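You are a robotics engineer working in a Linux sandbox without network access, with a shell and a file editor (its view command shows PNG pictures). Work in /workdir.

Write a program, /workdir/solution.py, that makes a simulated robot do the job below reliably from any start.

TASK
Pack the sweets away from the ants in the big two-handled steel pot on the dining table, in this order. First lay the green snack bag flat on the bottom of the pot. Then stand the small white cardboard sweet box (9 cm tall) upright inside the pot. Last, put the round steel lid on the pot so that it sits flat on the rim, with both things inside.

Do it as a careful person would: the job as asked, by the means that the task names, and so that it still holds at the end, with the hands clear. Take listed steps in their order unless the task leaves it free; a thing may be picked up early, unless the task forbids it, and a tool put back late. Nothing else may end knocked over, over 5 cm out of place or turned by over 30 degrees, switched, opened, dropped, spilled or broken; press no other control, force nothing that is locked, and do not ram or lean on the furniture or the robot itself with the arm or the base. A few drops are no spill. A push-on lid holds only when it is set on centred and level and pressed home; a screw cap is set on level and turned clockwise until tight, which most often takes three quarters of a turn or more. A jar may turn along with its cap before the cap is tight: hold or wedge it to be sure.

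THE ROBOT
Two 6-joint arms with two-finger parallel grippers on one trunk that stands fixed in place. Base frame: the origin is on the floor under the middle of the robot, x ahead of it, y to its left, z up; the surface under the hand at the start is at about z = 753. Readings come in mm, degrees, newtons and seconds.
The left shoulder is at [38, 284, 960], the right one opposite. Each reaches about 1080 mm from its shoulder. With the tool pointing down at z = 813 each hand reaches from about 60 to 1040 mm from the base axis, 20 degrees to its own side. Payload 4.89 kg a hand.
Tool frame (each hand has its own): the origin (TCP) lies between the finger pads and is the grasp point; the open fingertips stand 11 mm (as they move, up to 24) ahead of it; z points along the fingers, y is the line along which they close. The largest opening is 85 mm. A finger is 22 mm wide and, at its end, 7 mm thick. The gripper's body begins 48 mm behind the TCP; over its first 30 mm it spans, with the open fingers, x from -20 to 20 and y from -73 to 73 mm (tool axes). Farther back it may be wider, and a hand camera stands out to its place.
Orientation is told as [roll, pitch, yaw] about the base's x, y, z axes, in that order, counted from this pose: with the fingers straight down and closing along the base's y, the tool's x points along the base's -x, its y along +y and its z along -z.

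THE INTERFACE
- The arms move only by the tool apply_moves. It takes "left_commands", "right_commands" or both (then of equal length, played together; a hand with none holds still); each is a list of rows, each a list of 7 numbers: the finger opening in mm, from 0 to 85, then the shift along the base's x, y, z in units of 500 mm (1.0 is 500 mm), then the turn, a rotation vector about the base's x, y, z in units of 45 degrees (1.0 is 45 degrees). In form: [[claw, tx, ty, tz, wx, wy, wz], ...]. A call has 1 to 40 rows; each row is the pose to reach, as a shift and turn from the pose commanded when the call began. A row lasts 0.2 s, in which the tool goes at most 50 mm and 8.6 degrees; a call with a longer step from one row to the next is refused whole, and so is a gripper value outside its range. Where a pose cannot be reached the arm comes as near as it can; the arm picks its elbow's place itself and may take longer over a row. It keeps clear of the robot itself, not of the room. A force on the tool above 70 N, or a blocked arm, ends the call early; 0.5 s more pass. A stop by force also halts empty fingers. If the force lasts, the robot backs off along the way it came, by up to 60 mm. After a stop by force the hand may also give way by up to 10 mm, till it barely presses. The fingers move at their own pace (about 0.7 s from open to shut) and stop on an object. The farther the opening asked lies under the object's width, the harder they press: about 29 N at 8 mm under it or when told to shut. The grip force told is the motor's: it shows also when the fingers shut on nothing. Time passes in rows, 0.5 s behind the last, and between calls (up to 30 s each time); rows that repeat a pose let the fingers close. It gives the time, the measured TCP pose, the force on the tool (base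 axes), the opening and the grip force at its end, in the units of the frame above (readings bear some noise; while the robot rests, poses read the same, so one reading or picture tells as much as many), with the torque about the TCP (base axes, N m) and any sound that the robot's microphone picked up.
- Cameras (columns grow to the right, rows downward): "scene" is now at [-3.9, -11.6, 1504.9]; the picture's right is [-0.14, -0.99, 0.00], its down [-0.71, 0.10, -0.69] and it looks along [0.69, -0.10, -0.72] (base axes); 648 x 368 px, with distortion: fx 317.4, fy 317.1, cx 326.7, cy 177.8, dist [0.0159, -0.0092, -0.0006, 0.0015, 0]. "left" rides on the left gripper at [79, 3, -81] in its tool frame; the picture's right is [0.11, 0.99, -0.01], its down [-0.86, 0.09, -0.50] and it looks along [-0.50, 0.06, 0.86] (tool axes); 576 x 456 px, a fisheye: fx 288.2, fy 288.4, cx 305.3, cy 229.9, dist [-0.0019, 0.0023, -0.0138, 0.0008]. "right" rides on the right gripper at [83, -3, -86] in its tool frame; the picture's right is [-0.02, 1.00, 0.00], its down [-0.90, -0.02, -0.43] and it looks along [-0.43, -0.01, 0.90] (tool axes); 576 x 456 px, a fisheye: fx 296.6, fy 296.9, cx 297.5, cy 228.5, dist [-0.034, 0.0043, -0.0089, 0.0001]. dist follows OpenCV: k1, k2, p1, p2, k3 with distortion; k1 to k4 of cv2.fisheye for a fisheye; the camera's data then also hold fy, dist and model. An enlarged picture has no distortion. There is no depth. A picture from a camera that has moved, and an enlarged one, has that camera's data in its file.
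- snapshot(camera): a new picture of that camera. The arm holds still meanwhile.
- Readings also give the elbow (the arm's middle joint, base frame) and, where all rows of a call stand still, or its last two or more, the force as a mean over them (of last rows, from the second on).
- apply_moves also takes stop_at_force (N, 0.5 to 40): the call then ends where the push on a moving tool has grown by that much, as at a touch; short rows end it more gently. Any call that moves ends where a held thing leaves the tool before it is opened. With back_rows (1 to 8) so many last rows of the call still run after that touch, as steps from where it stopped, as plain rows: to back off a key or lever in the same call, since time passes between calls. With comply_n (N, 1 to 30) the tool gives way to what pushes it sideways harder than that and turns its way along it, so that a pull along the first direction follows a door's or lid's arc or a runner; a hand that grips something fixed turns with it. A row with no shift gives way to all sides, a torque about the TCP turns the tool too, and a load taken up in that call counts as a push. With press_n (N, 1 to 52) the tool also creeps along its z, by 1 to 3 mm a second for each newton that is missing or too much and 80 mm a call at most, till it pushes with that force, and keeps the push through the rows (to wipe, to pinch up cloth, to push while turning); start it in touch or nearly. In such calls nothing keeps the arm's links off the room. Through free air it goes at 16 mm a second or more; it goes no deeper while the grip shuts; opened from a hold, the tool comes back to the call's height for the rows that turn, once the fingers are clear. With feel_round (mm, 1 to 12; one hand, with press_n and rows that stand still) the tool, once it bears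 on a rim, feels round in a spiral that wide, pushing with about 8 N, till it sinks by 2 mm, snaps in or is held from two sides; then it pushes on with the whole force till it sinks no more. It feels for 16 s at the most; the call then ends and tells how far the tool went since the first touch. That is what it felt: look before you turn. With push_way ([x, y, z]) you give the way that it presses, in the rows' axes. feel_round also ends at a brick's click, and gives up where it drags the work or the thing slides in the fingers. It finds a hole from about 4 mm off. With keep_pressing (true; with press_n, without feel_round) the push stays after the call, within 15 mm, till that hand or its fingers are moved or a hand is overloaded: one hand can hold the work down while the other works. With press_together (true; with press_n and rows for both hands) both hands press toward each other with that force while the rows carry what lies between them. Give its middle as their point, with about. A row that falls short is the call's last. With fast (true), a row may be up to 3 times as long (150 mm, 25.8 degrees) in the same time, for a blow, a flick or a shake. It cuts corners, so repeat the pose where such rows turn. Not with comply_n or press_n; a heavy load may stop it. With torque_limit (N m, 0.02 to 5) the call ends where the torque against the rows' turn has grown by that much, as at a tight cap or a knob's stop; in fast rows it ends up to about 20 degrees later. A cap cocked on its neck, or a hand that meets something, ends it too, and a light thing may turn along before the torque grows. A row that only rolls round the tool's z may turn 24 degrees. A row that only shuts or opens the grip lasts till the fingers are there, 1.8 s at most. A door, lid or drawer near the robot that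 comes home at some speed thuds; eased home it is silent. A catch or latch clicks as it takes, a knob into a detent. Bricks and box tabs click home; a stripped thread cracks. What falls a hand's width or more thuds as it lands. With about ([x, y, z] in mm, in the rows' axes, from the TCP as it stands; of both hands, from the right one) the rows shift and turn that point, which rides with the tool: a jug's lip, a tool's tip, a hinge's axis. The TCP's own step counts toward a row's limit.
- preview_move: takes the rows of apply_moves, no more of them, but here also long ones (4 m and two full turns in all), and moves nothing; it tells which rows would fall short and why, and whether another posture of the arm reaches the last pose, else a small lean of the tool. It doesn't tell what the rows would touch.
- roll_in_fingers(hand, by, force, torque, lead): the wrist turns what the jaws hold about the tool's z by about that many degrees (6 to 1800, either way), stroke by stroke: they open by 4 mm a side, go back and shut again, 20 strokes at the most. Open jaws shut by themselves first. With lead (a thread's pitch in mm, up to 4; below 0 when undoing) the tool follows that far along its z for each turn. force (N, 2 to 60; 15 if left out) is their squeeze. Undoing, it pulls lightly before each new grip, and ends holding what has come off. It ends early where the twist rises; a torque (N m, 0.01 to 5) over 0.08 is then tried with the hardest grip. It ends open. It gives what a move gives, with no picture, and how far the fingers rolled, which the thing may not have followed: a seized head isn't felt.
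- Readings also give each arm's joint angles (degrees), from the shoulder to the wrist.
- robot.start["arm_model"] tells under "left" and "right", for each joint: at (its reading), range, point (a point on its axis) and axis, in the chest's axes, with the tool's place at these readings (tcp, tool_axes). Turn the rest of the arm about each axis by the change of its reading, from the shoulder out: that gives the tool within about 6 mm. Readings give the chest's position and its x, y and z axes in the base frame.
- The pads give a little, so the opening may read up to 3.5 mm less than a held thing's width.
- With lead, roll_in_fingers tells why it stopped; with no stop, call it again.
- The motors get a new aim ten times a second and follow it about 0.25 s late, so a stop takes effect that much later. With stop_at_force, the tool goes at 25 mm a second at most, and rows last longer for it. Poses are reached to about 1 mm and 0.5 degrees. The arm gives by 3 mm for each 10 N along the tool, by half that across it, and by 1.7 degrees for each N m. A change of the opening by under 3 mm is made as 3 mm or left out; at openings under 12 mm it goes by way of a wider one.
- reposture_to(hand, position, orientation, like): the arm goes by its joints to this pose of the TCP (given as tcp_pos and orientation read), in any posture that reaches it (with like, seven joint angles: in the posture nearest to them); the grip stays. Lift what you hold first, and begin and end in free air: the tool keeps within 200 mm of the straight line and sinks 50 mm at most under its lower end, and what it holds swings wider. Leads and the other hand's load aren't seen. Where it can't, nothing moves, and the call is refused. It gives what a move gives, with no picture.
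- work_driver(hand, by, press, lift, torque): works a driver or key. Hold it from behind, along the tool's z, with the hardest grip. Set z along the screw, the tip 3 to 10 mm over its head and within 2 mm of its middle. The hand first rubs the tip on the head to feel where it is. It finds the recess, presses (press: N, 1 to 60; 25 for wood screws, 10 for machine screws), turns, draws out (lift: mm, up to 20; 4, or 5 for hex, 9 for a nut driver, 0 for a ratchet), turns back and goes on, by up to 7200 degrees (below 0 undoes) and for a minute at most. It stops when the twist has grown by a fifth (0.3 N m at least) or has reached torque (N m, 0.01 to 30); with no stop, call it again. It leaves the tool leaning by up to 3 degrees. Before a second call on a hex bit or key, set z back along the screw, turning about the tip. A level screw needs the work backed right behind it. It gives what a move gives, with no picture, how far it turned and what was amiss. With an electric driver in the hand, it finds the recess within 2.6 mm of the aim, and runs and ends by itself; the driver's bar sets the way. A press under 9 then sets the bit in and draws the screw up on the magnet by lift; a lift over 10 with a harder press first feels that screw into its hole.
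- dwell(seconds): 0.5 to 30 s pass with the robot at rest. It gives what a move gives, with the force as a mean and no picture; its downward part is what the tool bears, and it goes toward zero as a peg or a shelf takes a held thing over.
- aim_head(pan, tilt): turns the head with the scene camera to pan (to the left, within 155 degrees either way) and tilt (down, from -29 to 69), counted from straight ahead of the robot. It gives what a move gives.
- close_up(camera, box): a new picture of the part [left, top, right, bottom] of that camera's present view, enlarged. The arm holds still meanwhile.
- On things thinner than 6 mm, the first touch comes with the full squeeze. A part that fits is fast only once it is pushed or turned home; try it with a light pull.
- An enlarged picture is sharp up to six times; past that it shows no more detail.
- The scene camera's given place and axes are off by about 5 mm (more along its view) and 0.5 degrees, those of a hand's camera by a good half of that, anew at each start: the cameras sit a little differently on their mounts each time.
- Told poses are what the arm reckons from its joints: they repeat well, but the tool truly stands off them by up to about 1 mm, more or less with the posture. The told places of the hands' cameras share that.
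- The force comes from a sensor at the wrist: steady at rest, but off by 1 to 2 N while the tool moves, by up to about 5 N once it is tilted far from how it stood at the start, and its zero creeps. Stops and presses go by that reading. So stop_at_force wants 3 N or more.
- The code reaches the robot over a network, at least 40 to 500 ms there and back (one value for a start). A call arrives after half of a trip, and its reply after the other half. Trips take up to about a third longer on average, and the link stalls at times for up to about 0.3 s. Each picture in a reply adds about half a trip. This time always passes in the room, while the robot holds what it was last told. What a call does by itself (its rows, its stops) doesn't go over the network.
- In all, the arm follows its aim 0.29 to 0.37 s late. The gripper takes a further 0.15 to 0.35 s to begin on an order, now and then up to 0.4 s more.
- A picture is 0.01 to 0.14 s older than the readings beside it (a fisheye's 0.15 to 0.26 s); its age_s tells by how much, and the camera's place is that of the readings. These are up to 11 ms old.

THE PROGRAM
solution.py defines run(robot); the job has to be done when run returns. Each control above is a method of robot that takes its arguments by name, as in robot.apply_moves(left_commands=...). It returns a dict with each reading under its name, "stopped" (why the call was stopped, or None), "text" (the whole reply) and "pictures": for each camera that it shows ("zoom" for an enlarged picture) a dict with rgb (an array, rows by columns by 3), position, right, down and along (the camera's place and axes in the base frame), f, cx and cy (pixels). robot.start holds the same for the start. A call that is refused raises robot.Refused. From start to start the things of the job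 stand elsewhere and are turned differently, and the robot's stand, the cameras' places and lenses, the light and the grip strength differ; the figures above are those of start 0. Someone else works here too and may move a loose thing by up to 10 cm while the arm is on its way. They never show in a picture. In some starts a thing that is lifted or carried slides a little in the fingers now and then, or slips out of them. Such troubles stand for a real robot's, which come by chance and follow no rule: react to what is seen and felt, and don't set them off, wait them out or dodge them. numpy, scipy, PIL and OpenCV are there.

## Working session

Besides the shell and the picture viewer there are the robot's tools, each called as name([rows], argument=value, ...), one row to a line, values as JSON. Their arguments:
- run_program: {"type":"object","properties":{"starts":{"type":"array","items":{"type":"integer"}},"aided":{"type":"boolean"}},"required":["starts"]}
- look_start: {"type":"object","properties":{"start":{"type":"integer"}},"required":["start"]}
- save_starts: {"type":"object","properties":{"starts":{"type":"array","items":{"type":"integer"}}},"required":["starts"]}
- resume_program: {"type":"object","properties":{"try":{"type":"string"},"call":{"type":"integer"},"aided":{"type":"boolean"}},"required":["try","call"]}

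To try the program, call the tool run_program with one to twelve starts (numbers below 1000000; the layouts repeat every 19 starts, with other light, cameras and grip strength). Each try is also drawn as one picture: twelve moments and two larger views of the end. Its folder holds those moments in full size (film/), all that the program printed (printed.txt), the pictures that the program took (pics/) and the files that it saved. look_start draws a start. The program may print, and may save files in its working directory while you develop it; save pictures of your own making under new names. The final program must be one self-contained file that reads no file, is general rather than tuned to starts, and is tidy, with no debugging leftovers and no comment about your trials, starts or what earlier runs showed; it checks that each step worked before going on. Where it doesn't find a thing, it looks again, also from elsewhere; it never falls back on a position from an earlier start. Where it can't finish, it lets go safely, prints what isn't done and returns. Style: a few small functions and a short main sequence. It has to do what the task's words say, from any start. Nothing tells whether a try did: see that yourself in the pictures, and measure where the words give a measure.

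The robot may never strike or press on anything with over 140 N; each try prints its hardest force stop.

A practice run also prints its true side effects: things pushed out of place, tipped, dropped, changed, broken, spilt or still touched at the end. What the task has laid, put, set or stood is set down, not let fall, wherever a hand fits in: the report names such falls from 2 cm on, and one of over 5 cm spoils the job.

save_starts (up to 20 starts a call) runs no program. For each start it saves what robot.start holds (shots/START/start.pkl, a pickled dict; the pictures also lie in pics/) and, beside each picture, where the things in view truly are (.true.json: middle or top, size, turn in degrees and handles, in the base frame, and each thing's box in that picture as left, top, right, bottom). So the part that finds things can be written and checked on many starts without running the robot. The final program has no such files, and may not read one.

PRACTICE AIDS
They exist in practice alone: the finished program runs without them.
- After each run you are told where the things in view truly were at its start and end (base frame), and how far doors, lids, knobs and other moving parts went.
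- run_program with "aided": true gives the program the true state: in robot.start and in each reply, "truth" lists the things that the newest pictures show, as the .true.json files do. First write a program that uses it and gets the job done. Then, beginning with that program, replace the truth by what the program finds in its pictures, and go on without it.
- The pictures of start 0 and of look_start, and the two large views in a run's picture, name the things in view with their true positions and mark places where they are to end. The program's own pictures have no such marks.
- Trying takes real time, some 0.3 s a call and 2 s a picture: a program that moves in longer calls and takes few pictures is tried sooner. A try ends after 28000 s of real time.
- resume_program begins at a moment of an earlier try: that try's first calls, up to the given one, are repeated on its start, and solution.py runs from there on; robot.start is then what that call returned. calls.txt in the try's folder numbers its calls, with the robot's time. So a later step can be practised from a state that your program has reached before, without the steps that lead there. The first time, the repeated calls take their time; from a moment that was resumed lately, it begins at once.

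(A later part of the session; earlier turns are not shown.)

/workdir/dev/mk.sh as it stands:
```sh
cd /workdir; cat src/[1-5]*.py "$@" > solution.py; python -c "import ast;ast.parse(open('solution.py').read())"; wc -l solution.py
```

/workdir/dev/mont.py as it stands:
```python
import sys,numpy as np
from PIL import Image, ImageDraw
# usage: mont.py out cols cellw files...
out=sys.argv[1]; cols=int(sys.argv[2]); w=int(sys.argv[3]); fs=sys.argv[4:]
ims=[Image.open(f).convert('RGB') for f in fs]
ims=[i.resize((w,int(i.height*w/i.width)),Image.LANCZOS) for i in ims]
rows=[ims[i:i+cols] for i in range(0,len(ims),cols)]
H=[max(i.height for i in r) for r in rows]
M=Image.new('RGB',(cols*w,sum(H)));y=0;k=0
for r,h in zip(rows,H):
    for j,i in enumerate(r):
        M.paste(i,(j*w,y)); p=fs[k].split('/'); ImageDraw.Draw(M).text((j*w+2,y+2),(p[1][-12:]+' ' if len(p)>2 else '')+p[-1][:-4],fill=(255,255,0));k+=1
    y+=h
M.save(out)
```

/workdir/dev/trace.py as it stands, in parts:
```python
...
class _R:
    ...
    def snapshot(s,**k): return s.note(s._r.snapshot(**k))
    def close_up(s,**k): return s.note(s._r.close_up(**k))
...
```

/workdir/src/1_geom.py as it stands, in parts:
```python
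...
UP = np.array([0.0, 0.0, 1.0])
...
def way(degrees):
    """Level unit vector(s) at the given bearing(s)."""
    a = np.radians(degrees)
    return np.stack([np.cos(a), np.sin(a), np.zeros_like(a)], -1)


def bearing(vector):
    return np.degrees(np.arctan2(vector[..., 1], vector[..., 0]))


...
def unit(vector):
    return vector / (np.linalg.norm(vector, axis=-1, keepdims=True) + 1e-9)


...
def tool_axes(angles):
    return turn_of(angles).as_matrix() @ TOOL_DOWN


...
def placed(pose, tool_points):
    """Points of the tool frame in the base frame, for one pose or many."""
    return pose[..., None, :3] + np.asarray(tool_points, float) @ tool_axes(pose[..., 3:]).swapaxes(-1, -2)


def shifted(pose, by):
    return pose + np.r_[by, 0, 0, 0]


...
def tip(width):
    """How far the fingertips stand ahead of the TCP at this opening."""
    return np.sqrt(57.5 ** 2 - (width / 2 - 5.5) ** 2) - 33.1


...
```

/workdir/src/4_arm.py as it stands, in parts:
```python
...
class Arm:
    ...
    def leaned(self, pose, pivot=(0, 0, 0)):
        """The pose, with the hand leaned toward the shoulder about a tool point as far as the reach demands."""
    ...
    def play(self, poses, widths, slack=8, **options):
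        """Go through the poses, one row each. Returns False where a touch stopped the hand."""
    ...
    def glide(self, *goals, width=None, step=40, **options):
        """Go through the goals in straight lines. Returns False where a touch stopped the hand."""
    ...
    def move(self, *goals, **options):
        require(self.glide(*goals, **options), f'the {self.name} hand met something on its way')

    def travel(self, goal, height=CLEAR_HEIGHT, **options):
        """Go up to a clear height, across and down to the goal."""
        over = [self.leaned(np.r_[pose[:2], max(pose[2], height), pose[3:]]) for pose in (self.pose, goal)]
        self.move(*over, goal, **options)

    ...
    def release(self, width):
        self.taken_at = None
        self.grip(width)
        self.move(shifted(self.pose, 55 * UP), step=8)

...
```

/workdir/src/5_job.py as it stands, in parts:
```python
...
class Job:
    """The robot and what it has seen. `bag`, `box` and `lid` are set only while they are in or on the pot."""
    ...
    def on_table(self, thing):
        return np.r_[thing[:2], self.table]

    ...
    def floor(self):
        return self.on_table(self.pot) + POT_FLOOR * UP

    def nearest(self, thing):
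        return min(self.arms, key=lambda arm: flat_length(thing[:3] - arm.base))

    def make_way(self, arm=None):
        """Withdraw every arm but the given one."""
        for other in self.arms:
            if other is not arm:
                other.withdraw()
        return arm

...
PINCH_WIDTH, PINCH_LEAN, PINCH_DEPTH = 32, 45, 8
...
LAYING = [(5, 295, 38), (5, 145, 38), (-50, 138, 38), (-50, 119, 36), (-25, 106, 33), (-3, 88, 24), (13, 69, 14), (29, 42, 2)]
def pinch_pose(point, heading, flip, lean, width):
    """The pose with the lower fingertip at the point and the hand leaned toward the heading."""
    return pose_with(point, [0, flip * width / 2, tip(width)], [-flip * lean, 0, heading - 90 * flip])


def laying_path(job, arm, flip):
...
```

run_program(starts=[38,39,40,41,42,43,44,45,46,47,48,49], aided=true)

```text
start 38: the program ran to its end; ended at 56 s after 19 calls; force stops 0; side effects: none; picture: runs/016_start38/film.png
truly, at the start (base frame, mm): coconut candy bag middle [526.0, -121.0, 767.0]; sweet box middle [564.0, -243.0, 798.0], turned -96.0 degrees; pot lid middle [572.0, 138.0, 774.0], turned 72.0 degrees; stock pot middle [852.0, -3.0, 828.0], turned 73.0 degrees; vitamin tub middle [742.0, -351.0, 931.0], turned 133.0 degrees; tea box middle [492.0, -390.0, 795.0], turned 57.0 degrees; milk powder tin middle [746.0, -354.0, 831.0], turned 132.0 degrees; small glass middle [483.0, -463.0, 796.0], turned 76.0 degrees
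truly, at the end (base frame, mm): coconut candy bag middle [861.0, -1.0, 771.0]; stock pot top [852.0, -3.0, 758.0], turned 73.0 degrees; sweet box middle [564.0, -243.0, 798.0], turned -96.0 degrees; pot lid middle [572.0, 138.0, 774.0], turned 72.0 degrees; stock pot middle [852.0, -3.0, 828.0], turned 73.0 degrees; tea glass middle [793.0, -218.0, 808.0], turned 101.0 degrees; vitamin tub middle [742.0, -351.0, 931.0], turned 133.0 degrees; milk powder tin middle [746.0, -354.0, 831.0], turned 132.0 degrees; china spoon middle [1042.0, -253.0, 759.0], turned -29.0 degrees; rice tub middle [1225.0, 23.0, 801.0], turned 99.0 degrees

start 39: the program ran to its end; ended at 47 s after 19 calls; force stops 0; side effects: none; picture: runs/016_start39/film.png
truly, at the start (base frame, mm): coconut candy bag middle [521.0, -56.0, 770.0]; sweet box middle [508.0, -229.0, 798.0], turned 106.0 degrees; pot lid middle [558.0, 191.0, 778.0], turned 83.0 degrees; stock pot middle [827.0, 100.0, 831.0], turned 105.0 degrees; vitamin tub middle [672.0, -245.0, 933.0], turned 105.0 degrees; milk powder tin middle [673.0, -250.0, 835.0], turned 105.0 degrees; tea glass middle [760.0, -123.0, 811.0], turned 82.0 degrees; tea box middle [507.0, -334.0, 796.0], turned 103.0 degrees
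truly, at the end (base frame, mm): coconut candy bag middle [851.0, 98.0, 775.0]; stock pot top [827.0, 100.0, 761.0], turned 105.0 degrees; sweet box middle [508.0, -229.0, 798.0], turned 106.0 degrees; pot lid middle [558.0, 191.0, 778.0], turned 83.0 degrees; stock pot middle [827.0, 100.0, 831.0], turned 105.0 degrees; tea glass middle [760.0, -123.0, 811.0], turned 82.0 degrees; vitamin tub middle [672.0, -245.0, 933.0], turned 105.0 degrees; tea box middle [507.0, -334.0, 796.0], turned 103.0 degrees; milk powder tin middle [673.0, -250.0, 835.0], turned 105.0 degrees; small glass middle [565.0, -402.0, 799.0], turned 53.0 degrees; omelette plate middle [927.0, -245.0, 769.0], turned 95.0 degrees; rice tub middle [1202.0, 157.0, 806.0], turned 104.0 degrees

start 40: the program ran to its end; ended at 53 s after 19 calls; force stops 0; side effects: none; picture: runs/016_start40/film.png
truly, at the start (base frame, mm): coconut candy bag middle [518.0, -111.0, 760.0]; sweet box middle [598.0, -200.0, 791.0], turned 27.0 degrees; pot lid middle [542.0, 142.0, 768.0], turned 111.0 degrees; stock pot middle [826.0, 51.0, 821.0], turned 108.0 degrees; vitamin tub middle [741.0, -358.0, 922.0], turned 49.0 degrees; tea glass middle [726.0, -195.0, 801.0], turned 108.0 degrees; tea box middle [497.0, -385.0, 789.0], turned 78.0 degrees; milk powder tin middle [738.0, -362.0, 824.0], turned 48.0 degrees
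truly, at the end (base frame, mm): coconut candy bag middle [844.0, 46.0, 766.0]; stock pot top [826.0, 51.0, 751.0], turned 108.0 degrees; sweet box middle [598.0, -200.0, 791.0], turned 27.0 degrees; pot lid middle [542.0, 142.0, 768.0], turned 111.0 degrees; stock pot middle [826.0, 51.0, 821.0], turned 108.0 degrees; tea glass middle [726.0, -195.0, 801.0], turned 108.0 degrees; small glass middle [502.0, -455.0, 789.0], turned 81.0 degrees; tea box middle [497.0, -385.0, 789.0], turned 78.0 degrees; vitamin tub middle [741.0, -358.0, 922.0], turned 49.0 degrees; omelette plate middle [889.0, -293.0, 760.0], turned 92.0 degrees; rice tub middle [1204.0, 87.0, 800.0], turned 103.0 degrees

start 41: the program ran to its end; ended at 52 s after 19 calls; force stops 0; side effects: none; picture: runs/016_start41/film.png
truly, at the start (base frame, mm): coconut candy bag middle [479.0, -9.0, 770.0]; sweet box middle [458.0, -116.0, 799.0], turned 163.0 degrees; pot lid middle [507.0, 264.0, 778.0], turned 95.0 degrees; stock pot middle [781.0, 158.0, 831.0], turned 99.0 degrees; vitamin tub middle [638.0, -179.0, 928.0], turned 145.0 degrees; milk powder tin middle [642.0, -182.0, 833.0], turned 144.0 degrees; tea box middle [471.0, -284.0, 796.0], turned 112.0 degrees; small glass middle [477.0, -353.0, 799.0], turned 83.0 degrees; tea glass middle [739.0, -69.0, 811.0], turned 82.0 degrees
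truly, at the end (base frame, mm): coconut candy bag middle [777.0, 137.0, 779.0]; stock pot top [781.0, 158.0, 761.0], turned 99.0 degrees; sweet box middle [458.0, -116.0, 799.0], turned 163.0 degrees; pot lid middle [507.0, 264.0, 778.0], turned 95.0 degrees; stock pot middle [781.0, 158.0, 831.0], turned 99.0 degrees; tea glass middle [739.0, -69.0, 811.0], turned 82.0 degrees; vitamin tub middle [638.0, -179.0, 928.0], turned 145.0 degrees; milk powder tin middle [642.0, -182.0, 833.0], turned 144.0 degrees; small glass middle [477.0, -353.0, 799.0], turned 83.0 degrees; rice tub middle [1157.0, 216.0, 809.0], turned 105.0 degrees; tea box middle [471.0, -284.0, 796.0], turned 112.0 degrees; omelette plate middle [889.0, -191.0, 769.0], turned 96.0 degrees

start 42: the program ran to its end; ended at 49 s after 19 calls; force stops 0; side effects: none; picture: runs/016_start42/film.png
truly, at the start (base frame, mm): coconut candy bag middle [577.0, -40.0, 757.0]; sweet box middle [564.0, -182.0, 785.0], turned 115.0 degrees; pot lid middle [587.0, 220.0, 765.0], turned 94.0 degrees; stock pot middle [871.0, 129.0, 818.0], turned 104.0 degrees; vitamin tub middle [722.0, -255.0, 918.0], turned 85.0 degrees; milk powder tin middle [722.0, -260.0, 820.0], turned 85.0 degrees; tea box middle [570.0, -316.0, 783.0], turned 104.0 degrees; small glass middle [578.0, -384.0, 786.0], turned 84.0 degrees; tea glass middle [873.0, -109.0, 798.0], turned 108.0 degrees
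truly, at the end (base frame, mm): coconut candy bag middle [889.0, 121.0, 762.0]; stock pot top [871.0, 129.0, 748.0], turned 104.0 degrees; sweet box middle [564.0, -182.0, 785.0], turned 115.0 degrees; pot lid middle [587.0, 220.0, 765.0], turned 94.0 degrees; stock pot middle [871.0, 129.0, 818.0], turned 104.0 degrees; tea glass middle [873.0, -109.0, 798.0], turned 108.0 degrees; vitamin tub middle [722.0, -255.0, 918.0], turned 85.0 degrees; rice tub middle [1252.0, 192.0, 796.0], turned 106.0 degrees; omelette plate middle [988.0, -218.0, 757.0], turned 97.0 degrees; small glass middle [578.0, -384.0, 786.0], turned 84.0 degrees

start 43: the program ran to its end; ended at 51 s after 19 calls; force stops 0; side effects: none; picture: runs/016_start43/film.png
truly, at the start (base frame, mm): coconut candy bag middle [566.0, -221.0, 767.0]; sweet box middle [581.0, -338.0, 796.0], turned -152.0 degrees; pot lid middle [634.0, 24.0, 775.0], turned 87.0 degrees; stock pot middle [889.0, -115.0, 828.0], turned 94.0 degrees; vitamin tub middle [747.0, -453.0, 933.0], turned 46.0 degrees; milk powder tin middle [743.0, -456.0, 832.0], turned 46.0 degrees; tea glass middle [852.0, -345.0, 808.0], turned 63.0 degrees; tea box middle [499.0, -487.0, 794.0], turned 76.0 degrees; small glass middle [494.0, -558.0, 796.0], turned 71.0 degrees; omelette plate middle [930.0, -482.0, 766.0], turned 85.0 degrees
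truly, at the end (base frame, mm): coconut candy bag middle [904.0, -104.0, 772.0]; stock pot top [889.0, -115.0, 758.0], turned 94.0 degrees; sweet box middle [581.0, -338.0, 796.0], turned -152.0 degrees; pot lid middle [634.0, 24.0, 775.0], turned 87.0 degrees; stock pot middle [889.0, -115.0, 828.0], turned 94.0 degrees; tea glass middle [852.0, -345.0, 808.0], turned 63.0 degrees; vitamin tub middle [747.0, -453.0, 933.0], turned 46.0 degrees; milk powder tin middle [743.0, -456.0, 832.0], turned 46.0 degrees; china spoon middle [1078.0, -403.0, 759.0], turned -42.0 degrees; rice tub middle [1275.0, -137.0, 806.0], turned 94.0 degrees; omelette plate middle [930.0, -482.0, 766.0], turned 85.0 degrees

start 44: the program ran to its end; ended at 50 s after 19 calls; force stops 0; side effects: none; picture: runs/016_start44/film.png
truly, at the start (base frame, mm): coconut candy bag middle [592.0, -93.0, 765.0]; sweet box middle [602.0, -301.0, 796.0], turned 155.0 degrees; pot lid middle [644.0, 152.0, 773.0], turned 108.0 degrees; stock pot middle [901.0, 41.0, 826.0], turned 74.0 degrees; vitamin tub middle [725.0, -321.0, 924.0], turned 88.0 degrees; tea box middle [556.0, -370.0, 794.0], turned 94.0 degrees; milk powder tin middle [724.0, -326.0, 828.0], turned 88.0 degrees; small glass middle [562.0, -436.0, 794.0], turned 78.0 degrees; tea glass middle [823.0, -242.0, 806.0], turned 114.0 degrees
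truly, at the end (base frame, mm): coconut candy bag middle [909.0, 41.0, 770.0]; stock pot top [901.0, 41.0, 756.0], turned 74.0 degrees; sweet box middle [602.0, -301.0, 796.0], turned 155.0 degrees; pot lid middle [644.0, 152.0, 773.0], turned 108.0 degrees; stock pot middle [901.0, 41.0, 826.0], turned 74.0 degrees; tea glass middle [823.0, -242.0, 806.0], turned 114.0 degrees; vitamin tub middle [725.0, -321.0, 924.0], turned 88.0 degrees; small glass middle [562.0, -436.0, 794.0], turned 78.0 degrees; tea box middle [556.0, -370.0, 794.0], turned 94.0 degrees; rice tub middle [1286.0, 76.0, 803.0], turned 101.0 degrees; milk powder tin middle [724.0, -326.0, 828.0], turned 88.0 degrees

start 45: the program ran to its end; ended at 51 s after 19 calls; force stops 0; side effects: none; picture: runs/016_start45/film.png
truly, at the start (base frame, mm): coconut candy bag middle [484.0, -205.0, 770.0]; sweet box middle [460.0, -342.0, 800.0], turned -74.0 degrees; pot lid middle [531.0, 47.0, 778.0], turned 79.0 degrees; stock pot middle [806.0, -58.0, 831.0], turned 98.0 degrees; vitamin tub middle [594.0, -426.0, 936.0], turned 138.0 degrees; milk powder tin middle [598.0, -429.0, 836.0], turned 138.0 degrees; tea box middle [450.0, -483.0, 798.0], turned 94.0 degrees; tea glass middle [761.0, -313.0, 811.0], turned 125.0 degrees; small glass middle [476.0, -548.0, 799.0], turned 107.0 degrees
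truly, at the end (base frame, mm): coconut candy bag middle [823.0, -62.0, 776.0]; stock pot top [806.0, -58.0, 761.0], turned 98.0 degrees; sweet box middle [460.0, -342.0, 800.0], turned -74.0 degrees; pot lid middle [531.0, 47.0, 778.0], turned 79.0 degrees; stock pot middle [806.0, -58.0, 831.0], turned 98.0 degrees; tea glass middle [761.0, -313.0, 811.0], turned 125.0 degrees; rice tub middle [1176.0, -29.0, 805.0], turned 101.0 degrees; vitamin tub middle [594.0, -426.0, 936.0], turned 138.0 degrees; omelette plate middle [879.0, -416.0, 770.0], turned 92.0 degrees

start 46: the program ran to its end; ended at 51 s after 19 calls; force stops 0; side effects: none; picture: runs/016_start46/film.png
truly, at the start (base frame, mm): coconut candy bag middle [550.0, -181.0, 757.0]; sweet box middle [522.0, -331.0, 787.0], turned -94.0 degrees; pot lid middle [580.0, 76.0, 764.0], turned 78.0 degrees; stock pot middle [864.0, -37.0, 818.0], turned 110.0 degrees; vitamin tub middle [724.0, -416.0, 926.0], turned 138.0 degrees; tea box middle [527.0, -451.0, 784.0], turned 98.0 degrees; milk powder tin middle [728.0, -419.0, 825.0], turned 138.0 degrees; tea glass middle [768.0, -282.0, 798.0], turned 107.0 degrees; small glass middle [530.0, -525.0, 786.0], turned 80.0 degrees
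truly, at the end (base frame, mm): coconut candy bag middle [882.0, -27.0, 762.0]; stock pot top [864.0, -37.0, 748.0], turned 110.0 degrees; sweet box middle [522.0, -331.0, 787.0], turned -94.0 degrees; pot lid middle [580.0, 76.0, 764.0], turned 78.0 degrees; stock pot middle [864.0, -37.0, 818.0], turned 110.0 degrees; tea glass middle [768.0, -282.0, 798.0], turned 107.0 degrees; vitamin tub middle [724.0, -416.0, 926.0], turned 138.0 degrees; rice tub middle [1238.0, 8.0, 793.0], turned 102.0 degrees; omelette plate middle [949.0, -384.0, 756.0], turned 93.0 degrees; milk powder tin middle [728.0, -419.0, 825.0], turned 138.0 degrees

start 47: the program ran to its end; ended at 51 s after 19 calls; force stops 0; side effects: none; picture: runs/016_start47/film.png
truly, at the start (base frame, mm): coconut candy bag middle [576.0, -86.0, 773.0]; sweet box middle [561.0, -249.0, 802.0], turned -110.0 degrees; pot lid middle [593.0, 168.0, 781.0], turned 114.0 degrees; stock pot middle [898.0, 76.0, 835.0], turned 89.0 degrees; vitamin tub middle [736.0, -306.0, 943.0], turned 53.0 degrees; tea box middle [563.0, -351.0, 800.0], turned 120.0 degrees; milk powder tin middle [733.0, -310.0, 841.0], turned 53.0 degrees; small glass middle [571.0, -430.0, 802.0], turned 82.0 degrees
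truly, at the end (base frame, mm): coconut candy bag middle [914.0, 66.0, 779.0]; stock pot top [898.0, 76.0, 764.0], turned 89.0 degrees; sweet box middle [561.0, -249.0, 802.0], turned -110.0 degrees; pot lid middle [593.0, 168.0, 781.0], turned 114.0 degrees; stock pot middle [898.0, 76.0, 835.0], turned 89.0 degrees; tea glass middle [856.0, -152.0, 815.0], turned 86.0 degrees; small glass middle [571.0, -430.0, 802.0], turned 82.0 degrees; rice tub middle [1256.0, 132.0, 812.0], turned 105.0 degrees; vitamin tub middle [736.0, -306.0, 943.0], turned 53.0 degrees; tea box middle [563.0, -351.0, 800.0], turned 120.0 degrees; china spoon middle [1120.0, -188.0, 766.0], turned -7.0 degrees

start 48: the program ran to its end; ended at 47 s after 19 calls; force stops 0; side effects: none; picture: runs/016_start48/film.png
truly, at the start (base frame, mm): coconut candy bag middle [573.0, -169.0, 755.0]; sweet box middle [686.0, -242.0, 783.0], turned -155.0 degrees; pot lid middle [605.0, 99.0, 763.0], turned 107.0 degrees; stock pot middle [875.0, 8.0, 816.0], turned 103.0 degrees; vitamin tub middle [817.0, -376.0, 916.0], turned 137.0 degrees; tea box middle [569.0, -447.0, 781.0], turned 106.0 degrees; tea glass middle [796.0, -231.0, 796.0], turned 138.0 degrees
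truly, at the end (base frame, mm): coconut candy bag middle [867.0, -5.0, 763.0]; stock pot top [875.0, 8.0, 746.0], turned 103.0 degrees; sweet box middle [686.0, -242.0, 783.0], turned -155.0 degrees; pot lid middle [605.0, 99.0, 763.0], turned 107.0 degrees; stock pot middle [875.0, 8.0, 816.0], turned 103.0 degrees; tea glass middle [796.0, -231.0, 796.0], turned 138.0 degrees; vitamin tub middle [817.0, -376.0, 916.0], turned 137.0 degrees; tea box middle [569.0, -447.0, 781.0], turned 106.0 degrees; milk powder tin middle [820.0, -379.0, 819.0], turned 137.0 degrees; rice tub middle [1246.0, 69.0, 792.0], turned 107.0 degrees; small glass middle [595.0, -513.0, 784.0], turned 94.0 degrees; omelette plate middle [986.0, -343.0, 755.0], turned 98.0 degrees

start 49: the program ran to its end; ended at 48 s after 19 calls; force stops 0; side effects: none; picture: runs/016_start49/film.png
truly, at the start (base frame, mm): coconut candy bag middle [483.0, -240.0, 770.0]; sweet box middle [519.0, -444.0, 801.0], turned 101.0 degrees; pot lid middle [552.0, 5.0, 777.0], turned 90.0 degrees; stock pot middle [813.0, -151.0, 831.0], turned 94.0 degrees; vitamin tub middle [654.0, -500.0, 932.0], turned 41.0 degrees; milk powder tin middle [650.0, -503.0, 834.0], turned 40.0 degrees; tea box middle [415.0, -511.0, 798.0], turned 87.0 degrees
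truly, at the end (base frame, mm): coconut candy bag middle [830.0, -146.0, 775.0]; stock pot top [813.0, -151.0, 761.0], turned 94.0 degrees; sweet box middle [519.0, -444.0, 801.0], turned 101.0 degrees; pot lid middle [552.0, 5.0, 777.0], turned 90.0 degrees; stock pot middle [813.0, -151.0, 831.0], turned 94.0 degrees; tea glass middle [752.0, -364.0, 811.0], turned 68.0 degrees; vitamin tub middle [654.0, -500.0, 932.0], turned 41.0 degrees; milk powder tin middle [650.0, -503.0, 834.0], turned 40.0 degrees; omelette plate middle [848.0, -500.0, 770.0], turned 85.0 degrees; rice tub middle [1192.0, -155.0, 805.0], turned 94.0 degrees
```

```bash
cd /workdir && grep -H VAR runs/016_start*/out.txt | sort -t: -k2 | sed 's/runs.016_//; s/.out.txt//'; python3 dev/mont.py dev/v.png 4 330 $(grep -H VAR runs/016_start*/out.txt | sort -t: -k2 | sed 's/out.txt.*/c4.png/')
```

```text
start40:VAR 1 force [-0.3, -0.4, 1.7] w 0.9 hang [ 2. 18. 49.] short -0 top 28.0 off 19 [26. 17. 20. 27.]
start38:VAR 1 force [-1.1, -0.1, 0.0] w 0.0 hang [-2.  3. 48.] short 4 top 39.0 off 9 [6. 7. 9. 8.]
start46:VAR 1 force [-1.8, -0.3, -2.7] w 0.0 hang [ 6. 28. 45.] short -1 top 27.0 off 21 [15. 19. 16. 16.]
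start43:VAR 1 force [1.6, 0.0, 2.6] w 0.3 hang [-0. 23. 50.] short -3 top 27.0 off 19 [17. 19. 17. 16.]
start45:VAR 1 force [2.0, 3.9, 2.2] w 0.0 hang [12.  5. 46.] short 4 top 31.0 off 17 [29. 14. 13. 17.]
start47:VAR 2 force [-1.0, 3.9, 6.5] w 0.5 hang [-3. 20. 50.] short -1 top 32.0 off 19 [17. 16. 21. 23.]
start44:VAR 2 force [-1.7, -0.3, 0.0] w 0.4 hang [-7. 35. 46.] short -5 top 38.0 off 8 [ 6. 16. 22.  9.]
start41:VAR 2 force [0.5, 1.9, -0.2] w 0.0 hang [-3. 29. 46.] short -2 top 46.0 off 21 [46. 17. 10. 33.]
start49:VAR 3 force [-0.7, 1.2, 1.2] w 0.3 hang [-0. 19. 53.] short -2 top 28.0 off 18 [16. 21. 16. 16.]
start48:VAR 3 force [-0.8, 2.1, -1.0] w 0.7 hang [ 8. 18. 50.] short 1 top 43.0 off 15 [31. 11. 14. 32.]
start42:VAR 3 force [-1.3, 1.0, 1.0] w 0.3 hang [-1. 28. 50.] short -2 top 28.0 off 20 [22. 17. 17. 15.]
start39:VAR 3 force [1.0, 0.6, 1.1] w 0.5 hang [-6. 18. 52.] short -0 top 28.0 off 24 [20. 19. 26. 18.]
```

View /workdir/dev/v.png

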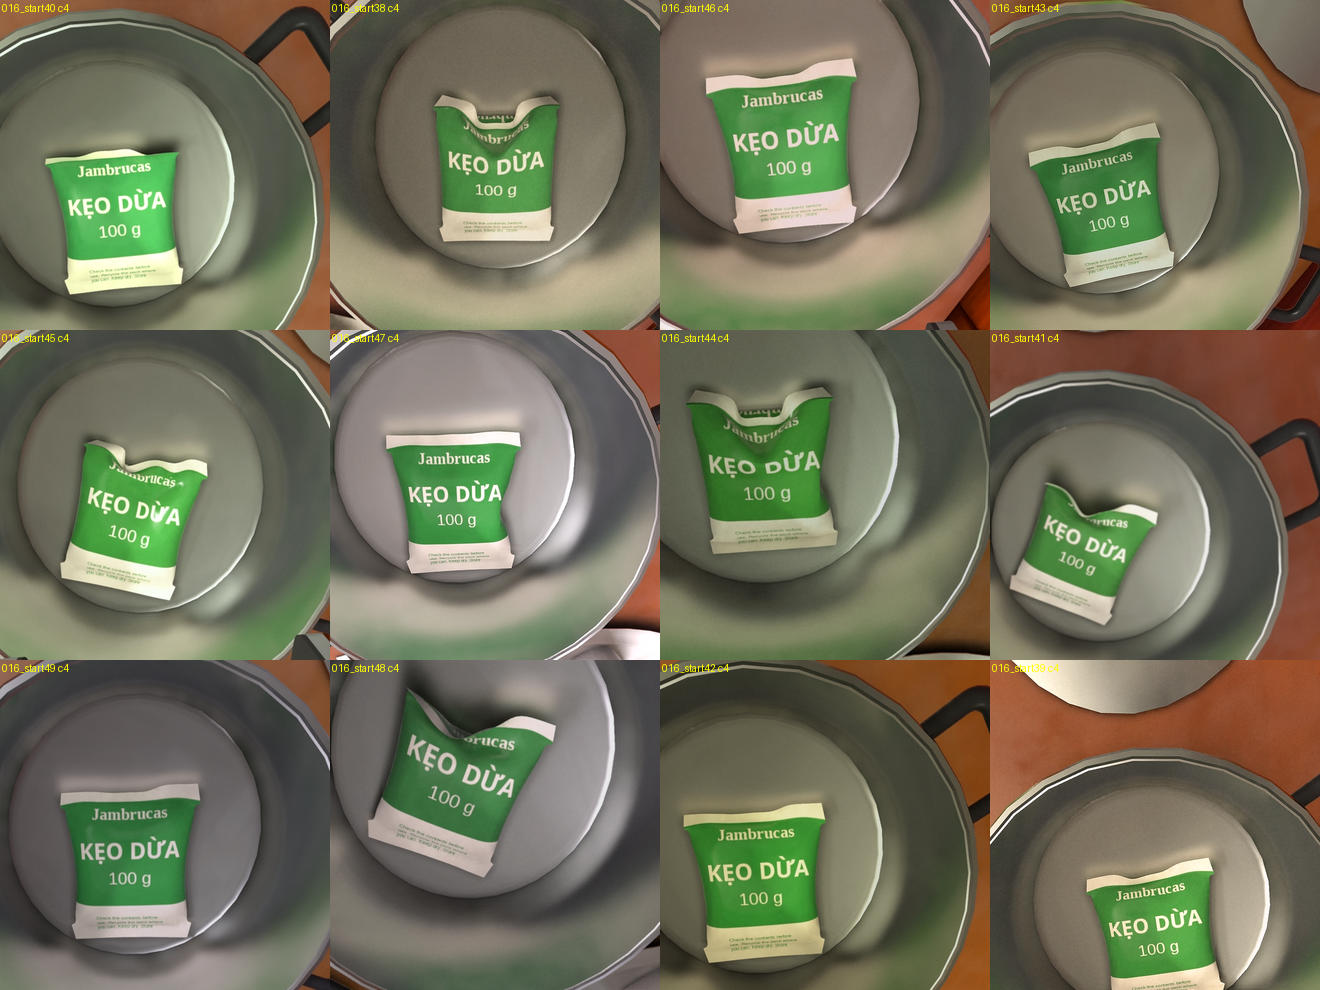

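```bash
cd /workdir && python3 dev/mont.py dev/v.png 4 340 $(for s in 38 44 41 48; do for c in 0 1 2 3; do echo runs/016_start$s/c$c.png; done; done)
```

```text
(no output)
```

View /workdir/dev/v.png

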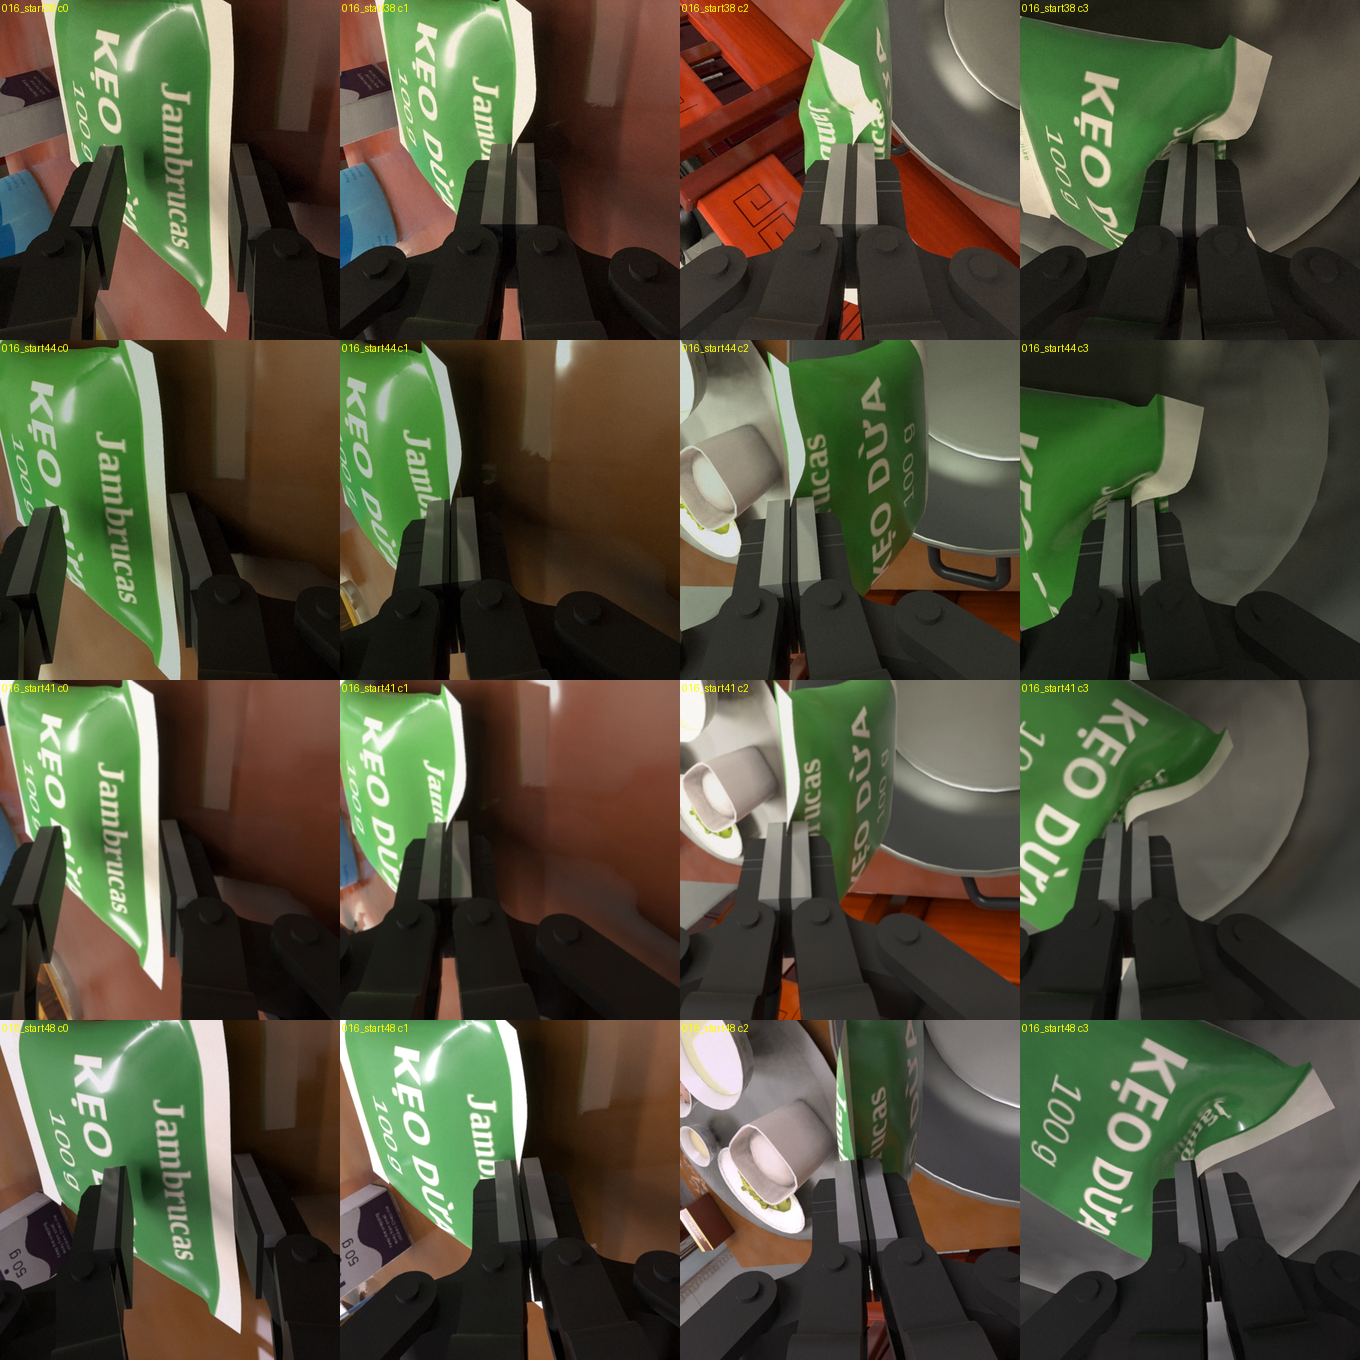

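```bash
cd /workdir && cat > dev/x_lay.py <<'E'

PATH=[(5, 295, 38), (5, 155, 38), (-70, 146, 30), (-68, 130, 30), (-40, 120, 35), (-12, 103, 30), (10, 81, 20), (24, 60, 8), (31, 46, 1)]
VAR=(55,14,0,10,2)
def run(robot):
    np.set_printoptions(precision=0,suppress=True,linewidth=200,legacy='1.25')
    lean,depth,z0,z1,slow=VAR; LAYING[:]=PATH
    T={}; n=[0]; out=open('out.txt','w')
    def note(r): T.update({t['name']:t for t in r['truth'] if 'centre' in t}); return r
    def snap(box=(190,170,420,380)):
        r=note(robot.close_up(camera=arm.name,box=list(box))); cv2.imwrite('c%d.png'%n[0],r['pictures']['zoom']['rgb'][...,::-1]); n[0]+=1
    note(robot.start); job=Job(robot); job.make_way(); note(robot.snapshot(camera='scene'))
    p=T['stock pot']; job.table=p['foot_top_z'][0]; job.pot=np.r_[p['centre'][:2],job.table+150,118]
    C=np.array(T['coconut candy bag']['corners']); order=np.argsort(-C[:,1]); m=C[order[:2]].mean(0); outward=unit((m-C.mean(0))*[1,1,0]); seal=job.on_table(m); flip=1
    arm=job.nearest(job.pot)
    def pose(distance, height, width=PINCH_WIDTH): return pinch_pose(seal + distance * outward + height * UP, bearing(outward), flip, lean, width)
    arm.travel(pose(6, 25), width=PINCH_WIDTH); h=5.7
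    arm.move(pose(6, h+z0),pose(-depth, h+z0), step=4)
    widths=[w for w in (26,20,14,8) for _ in range(slow)]+[0]*4
    arm.play(np.array([pose(-depth, h+z0 + (z1-z0) * (1 - w / PINCH_WIDTH), w) for w in widths]), widths)
    arm.move(shifted(arm.pose, 110 * UP - 30 * outward), step=12)
    over, lowered, *laying = laying_path(job, arm, flip)
    hd=bearing(arm.base-job.floor); F=np.array([way(hd),way(hd+90),UP])
    def tell():
        note(robot.snapshot(camera=arm.name)); B=T['coconut candy bag']; C=(np.array(B['corners'])[order]-job.floor)@F.T
        t=(placed(arm.pose,[[0,0,tip(0)]])[0]-job.floor)@F.T; z=F@tool_axes(arm.pose[3:])[:,2]
        print('tip',t[::2],'lean %.0f'%np.degrees(np.arctan2(-z[0],-z[2])),'mid',(B['centre']-job.floor)@F.T,'far',C[2],C[3],'dist %.0f'%np.linalg.norm(C[2:].mean(0)-t),'near',C[0,::2],C[1,::2],file=out)
    arm.travel(over, over[2], step=30)
    arm.move(lowered, step=15); tell()
    for q in laying: arm.glide(q, step=5, stop_at_force=9); tell()
    arm.release(PINCH_WIDTH); tell()
    arm.travel(arm.leaned(np.r_[job.pot[:2],job.pot[2]+110,0,0,bearing(job.floor-arm.base)]),width=85); snap((190,40,420,250))
    print('top',T['coconut candy bag']['top_z']-job.floor[2],file=out); out.close()
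E
sh dev/mk.sh dev/x_lay.py
```

```text
928 solution.py
```

run_program(starts=[38,41,44,48], aided=true)

```text
start 38: the program ran to its end; ended at 65 s after 29 calls; force stops 0; side effects: none; picture: runs/017_start38/film.png
truly, at the start (base frame, mm): coconut candy bag middle [526.0, -121.0, 767.0]; sweet box middle [564.0, -243.0, 798.0], turned -96.0 degrees; pot lid middle [572.0, 138.0, 774.0], turned 72.0 degrees; stock pot middle [852.0, -3.0, 828.0], turned 73.0 degrees; vitamin tub middle [742.0, -351.0, 931.0], turned 133.0 degrees; tea box middle [492.0, -390.0, 795.0], turned 57.0 degrees; milk powder tin middle [746.0, -354.0, 831.0], turned 132.0 degrees; small glass middle [483.0, -463.0, 796.0], turned 76.0 degrees
truly, at the end (base frame, mm): coconut candy bag middle [847.0, 6.0, 781.0]; stock pot top [852.0, -3.0, 758.0], turned 73.0 degrees; sweet box middle [564.0, -243.0, 798.0], turned -96.0 degrees; pot lid middle [572.0, 138.0, 774.0], turned 72.0 degrees; stock pot middle [852.0, -3.0, 828.0], turned 73.0 degrees; tea glass middle [793.0, -218.0, 808.0], turned 101.0 degrees; vitamin tub middle [742.0, -351.0, 931.0], turned 133.0 degrees; milk powder tin middle [746.0, -354.0, 831.0], turned 132.0 degrees; china spoon middle [1042.0, -253.0, 759.0], turned -29.0 degrees; rice tub middle [1225.0, 23.0, 801.0], turned 99.0 degrees

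start 41: the program ran to its end; ended at 58 s after 29 calls; force stops 0; side effects: none; picture: runs/017_start41/film.png
truly, at the start (base frame, mm): coconut candy bag middle [479.0, -9.0, 770.0]; sweet box middle [458.0, -116.0, 799.0], turned 163.0 degrees; pot lid middle [507.0, 264.0, 778.0], turned 95.0 degrees; stock pot middle [781.0, 158.0, 831.0], turned 99.0 degrees; vitamin tub middle [638.0, -179.0, 928.0], turned 145.0 degrees; milk powder tin middle [642.0, -182.0, 833.0], turned 144.0 degrees; tea box middle [471.0, -284.0, 796.0], turned 112.0 degrees; small glass middle [477.0, -353.0, 799.0], turned 83.0 degrees; tea glass middle [739.0, -69.0, 811.0], turned 82.0 degrees
truly, at the end (base frame, mm): coconut candy bag middle [800.0, 155.0, 777.0]; stock pot top [781.0, 158.0, 761.0], turned 99.0 degrees; sweet box middle [458.0, -116.0, 799.0], turned 163.0 degrees; pot lid middle [507.0, 264.0, 778.0], turned 95.0 degrees; stock pot middle [781.0, 158.0, 831.0], turned 99.0 degrees; tea glass middle [739.0, -69.0, 811.0], turned 82.0 degrees; vitamin tub middle [638.0, -179.0, 928.0], turned 145.0 degrees; milk powder tin middle [642.0, -182.0, 833.0], turned 144.0 degrees; small glass middle [477.0, -353.0, 799.0], turned 83.0 degrees; rice tub middle [1157.0, 216.0, 809.0], turned 105.0 degrees; tea box middle [471.0, -284.0, 796.0], turned 112.0 degrees; omelette plate middle [889.0, -191.0, 769.0], turned 96.0 degrees

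start 44: the program ran to its end; ended at 55 s after 29 calls; force stops 0; side effects: none; picture: runs/017_start44/film.png
truly, at the start (base frame, mm): coconut candy bag middle [592.0, -93.0, 765.0]; sweet box middle [602.0, -301.0, 796.0], turned 155.0 degrees; pot lid middle [644.0, 152.0, 773.0], turned 108.0 degrees; stock pot middle [901.0, 41.0, 826.0], turned 74.0 degrees; vitamin tub middle [725.0, -321.0, 924.0], turned 88.0 degrees; tea box middle [556.0, -370.0, 794.0], turned 94.0 degrees; milk powder tin middle [724.0, -326.0, 828.0], turned 88.0 degrees; small glass middle [562.0, -436.0, 794.0], turned 78.0 degrees; tea glass middle [823.0, -242.0, 806.0], turned 114.0 degrees
truly, at the end (base frame, mm): coconut candy bag middle [918.0, 29.0, 772.0]; stock pot top [901.0, 41.0, 756.0], turned 74.0 degrees; sweet box middle [602.0, -301.0, 796.0], turned 155.0 degrees; pot lid middle [644.0, 152.0, 773.0], turned 108.0 degrees; stock pot middle [901.0, 41.0, 826.0], turned 74.0 degrees; tea glass middle [823.0, -242.0, 806.0], turned 114.0 degrees; vitamin tub middle [725.0, -321.0, 924.0], turned 88.0 degrees; small glass middle [562.0, -436.0, 794.0], turned 78.0 degrees; tea box middle [556.0, -370.0, 794.0], turned 94.0 degrees; rice tub middle [1286.0, 76.0, 803.0], turned 101.0 degrees; milk powder tin middle [724.0, -326.0, 828.0], turned 88.0 degrees

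start 48: the program ran to its end; ended at 51 s after 29 calls; force stops 0; side effects: none; picture: runs/017_start48/film.png
truly, at the start (base frame, mm): coconut candy bag middle [573.0, -169.0, 755.0]; sweet box middle [686.0, -242.0, 783.0], turned -155.0 degrees; pot lid middle [605.0, 99.0, 763.0], turned 107.0 degrees; stock pot middle [875.0, 8.0, 816.0], turned 103.0 degrees; vitamin tub middle [817.0, -376.0, 916.0], turned 137.0 degrees; tea box middle [569.0, -447.0, 781.0], turned 106.0 degrees; tea glass middle [796.0, -231.0, 796.0], turned 138.0 degrees
truly, at the end (base frame, mm): coconut candy bag middle [878.0, -10.0, 761.0]; stock pot top [875.0, 8.0, 746.0], turned 103.0 degrees; sweet box middle [686.0, -242.0, 783.0], turned -155.0 degrees; pot lid middle [605.0, 99.0, 763.0], turned 107.0 degrees; stock pot middle [875.0, 8.0, 816.0], turned 103.0 degrees; tea glass middle [796.0, -231.0, 796.0], turned 138.0 degrees; vitamin tub middle [817.0, -376.0, 916.0], turned 137.0 degrees; tea box middle [569.0, -447.0, 781.0], turned 106.0 degrees; milk powder tin middle [820.0, -379.0, 819.0], turned 137.0 degrees; rice tub middle [1246.0, 69.0, 792.0], turned 107.0 degrees; small glass middle [595.0, -513.0, 784.0], turned 94.0 degrees; omelette plate middle [986.0, -343.0, 755.0], turned 98.0 degrees
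```

```bash
cd /workdir && for d in runs/017_*; do echo $d; cat $d/out.txt | tr -s ' ' | sed 's/\.//g'; done
```

```text
runs/017_start38
tip [ 5 155] lean 38 mid [-16 -26 118] far [ 1 54 144] [-65 -17 47] dist 73 near [ 37 177] [-29 106]
tip [-70 146] lean 30 mid [-67 -26 105] far [-76 55 134] [-76 55 134] dist 56 near [-52 99] [-60 94]
tip [-69 130] lean 30 mid [-66 -26 89] far [-75 54 118] [-75 54 118] dist 56 near [-50 82] [-60 78]
tip [-40 120] lean 35 mid [-48 -28 81] far [-10 -31 148] [-45 54 108] dist 19 near [-42 74] [-61 68]
tip [-12 103] lean 30 mid [-33 -29 68] far [-20 54 92] [-85 -23 1] dist 72 near [ 20 127] [-35 63]
tip [10 81] lean 20 mid [-18 -29 53] far [-0 53 69] [-81 -24 1] dist 70 near [ 43 103] [-26 55]
tip [24 60] lean 8 mid [ -6 -18 41] far [54 37 48] [-71 14 2] dist 54 near [56 81] [-49 38]
tip [31 46] lean 1 mid [ 1 -14 31] far [71 20 41] [-59 31 3] dist 43 near [61 66] [-48 25]
tip [ 31 101] lean 1 mid [ 0 -10 23] far [66 33 40] [-69 30 30] dist 80 near [66 39] [-37 14]
top 530
runs/017_start41
tip [ 5 155] lean 38 mid [ -2 -1 100] far [-15 -55 33] [-14 53 34] dist 123 near [ 7 168] [ 8 168]
tip [-70 146] lean 30 mid [-74 -1 91] far [-82 -55 23] [-82 54 24] dist 123 near [-70 159] [-69 159]
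tip [-68 130] lean 30 mid [-72 -4 75] far [-79 -62 9] [-82 48 5] dist 124 near [-67 145] [-69 141]
tip [-40 120] lean 35 mid [-52 -1 66] far [-70 -56 2] [-73 53 2] dist 122 near [-37 133] [-38 133]
tip [-12 103] lean 30 mid [-41 2 57] far [-82 -51 2] [-77 58 2] dist 122 near [-10 116] [ -7 118]
tip [10 81] lean 20 mid [-30 2 45] far [-84 -52 2] [-82 58 2] dist 122 near [15 93] [15 95]
tip [24 60] lean 8 mid [-22 2 32] far [-82 -52 2] [-80 57 2] dist 120 near [32 71] [32 72]
tip [31 47] lean 1 mid [-16 -4 25] far [-73 -63 2] [-83 46 3] dist 117 near [48 55] [36 59]
tip [ 31 101] lean 1 mid [-19 -4 16] far [-77 -69 15] [-94 39 15] dist 145 near [55 26] [38 25]
top 340
runs/017_start44
tip [ 5 155] lean 38 mid [ -6 -1 102] far [-24 -57 38] [-26 53 37] dist 121 near [ 13 169] [ 5 157]
tip [-70 145] lean 30 mid [-73 -4 92] far [-78 -63 28] [-83 46 22] dist 121 near [-63 163] [-72 146]
tip [-69 130] lean 30 mid [-72 -6 77] far [-79 -66 14] [-85 43 6] dist 122 near [-60 149] [-72 129]
tip [-40 121] lean 35 mid [-50 -5 68] far [-64 -65 6] [-74 43 1] dist 121 near [-29 137] [-44 120]
tip [-12 103] lean 30 mid [-41 -6 58] far [-75 -67 6] [-85 42 2] dist 120 near [ -1 119] [-16 114]
tip [10 81] lean 20 mid [-31 -5 46] far [-80 -65 7] [-86 44 1] dist 121 near [ 17 101] [ 9 80]
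tip [24 60] lean 8 mid [-23 -0 35] far [-90 -51 14] [-77 56 1] dist 120 near [23 82] [35 51]
tip [30 46] lean 1 mid [-18 5 28] far [-93 -37 20] [-69 68 1] dist 118 near [27 70] [46 45]
tip [ 30 101] lean 1 mid [-20 4 16] far [-96 -38 14] [-76 69 15] dist 146 near [35 29] [50 29]
top 350
runs/017_start48
tip [ 5 156] lean 38 mid [ 0 -11 101] far [ -2 -76 44] [ -2 52 149] dist 61 near [ 3 66] [ 0 160]
tip [-70 145] lean 30 mid [-70 -10 92] far [-68 -75 33] [-74 53 151] dist 54 near [-66 45] [-74 151]
tip [-68 130] lean 30 mid [-68 -11 76] far [-67 -76 19] [-74 52 135] dist 55 near [-65 30] [-74 135]
tip [-40 120] lean 35 mid [-55 -11 70] far [-69 -76 15] [-86 30 1] dist 120 near [-36 121] [-46 128]
tip [-12 103] lean 30 mid [-39 -11 59] far [-73 -77 13] [-87 30 1] dist 120 near [ -6 116] [-16 111]
tip [10 81] lean 20 mid [-24 -1 48] far [-74 -54 2] [-72 54 4] dist 114 near [13 92] [17 91]
tip [24 60] lean 8 mid [-14 4 36] far [-75 -44 2] [-63 65 3] dist 110 near [25 73] [35 75]
tip [30 46] lean 1 mid [-11 1 29] far [-74 -49 2] [-66 60 4] dist 109 near [36 61] [42 60]
tip [ 31 101] lean 1 mid [-11 15 15] far [-90 -15 11] [-53 87 13] dist 140 near [31 26] [59 26]
top 370
```

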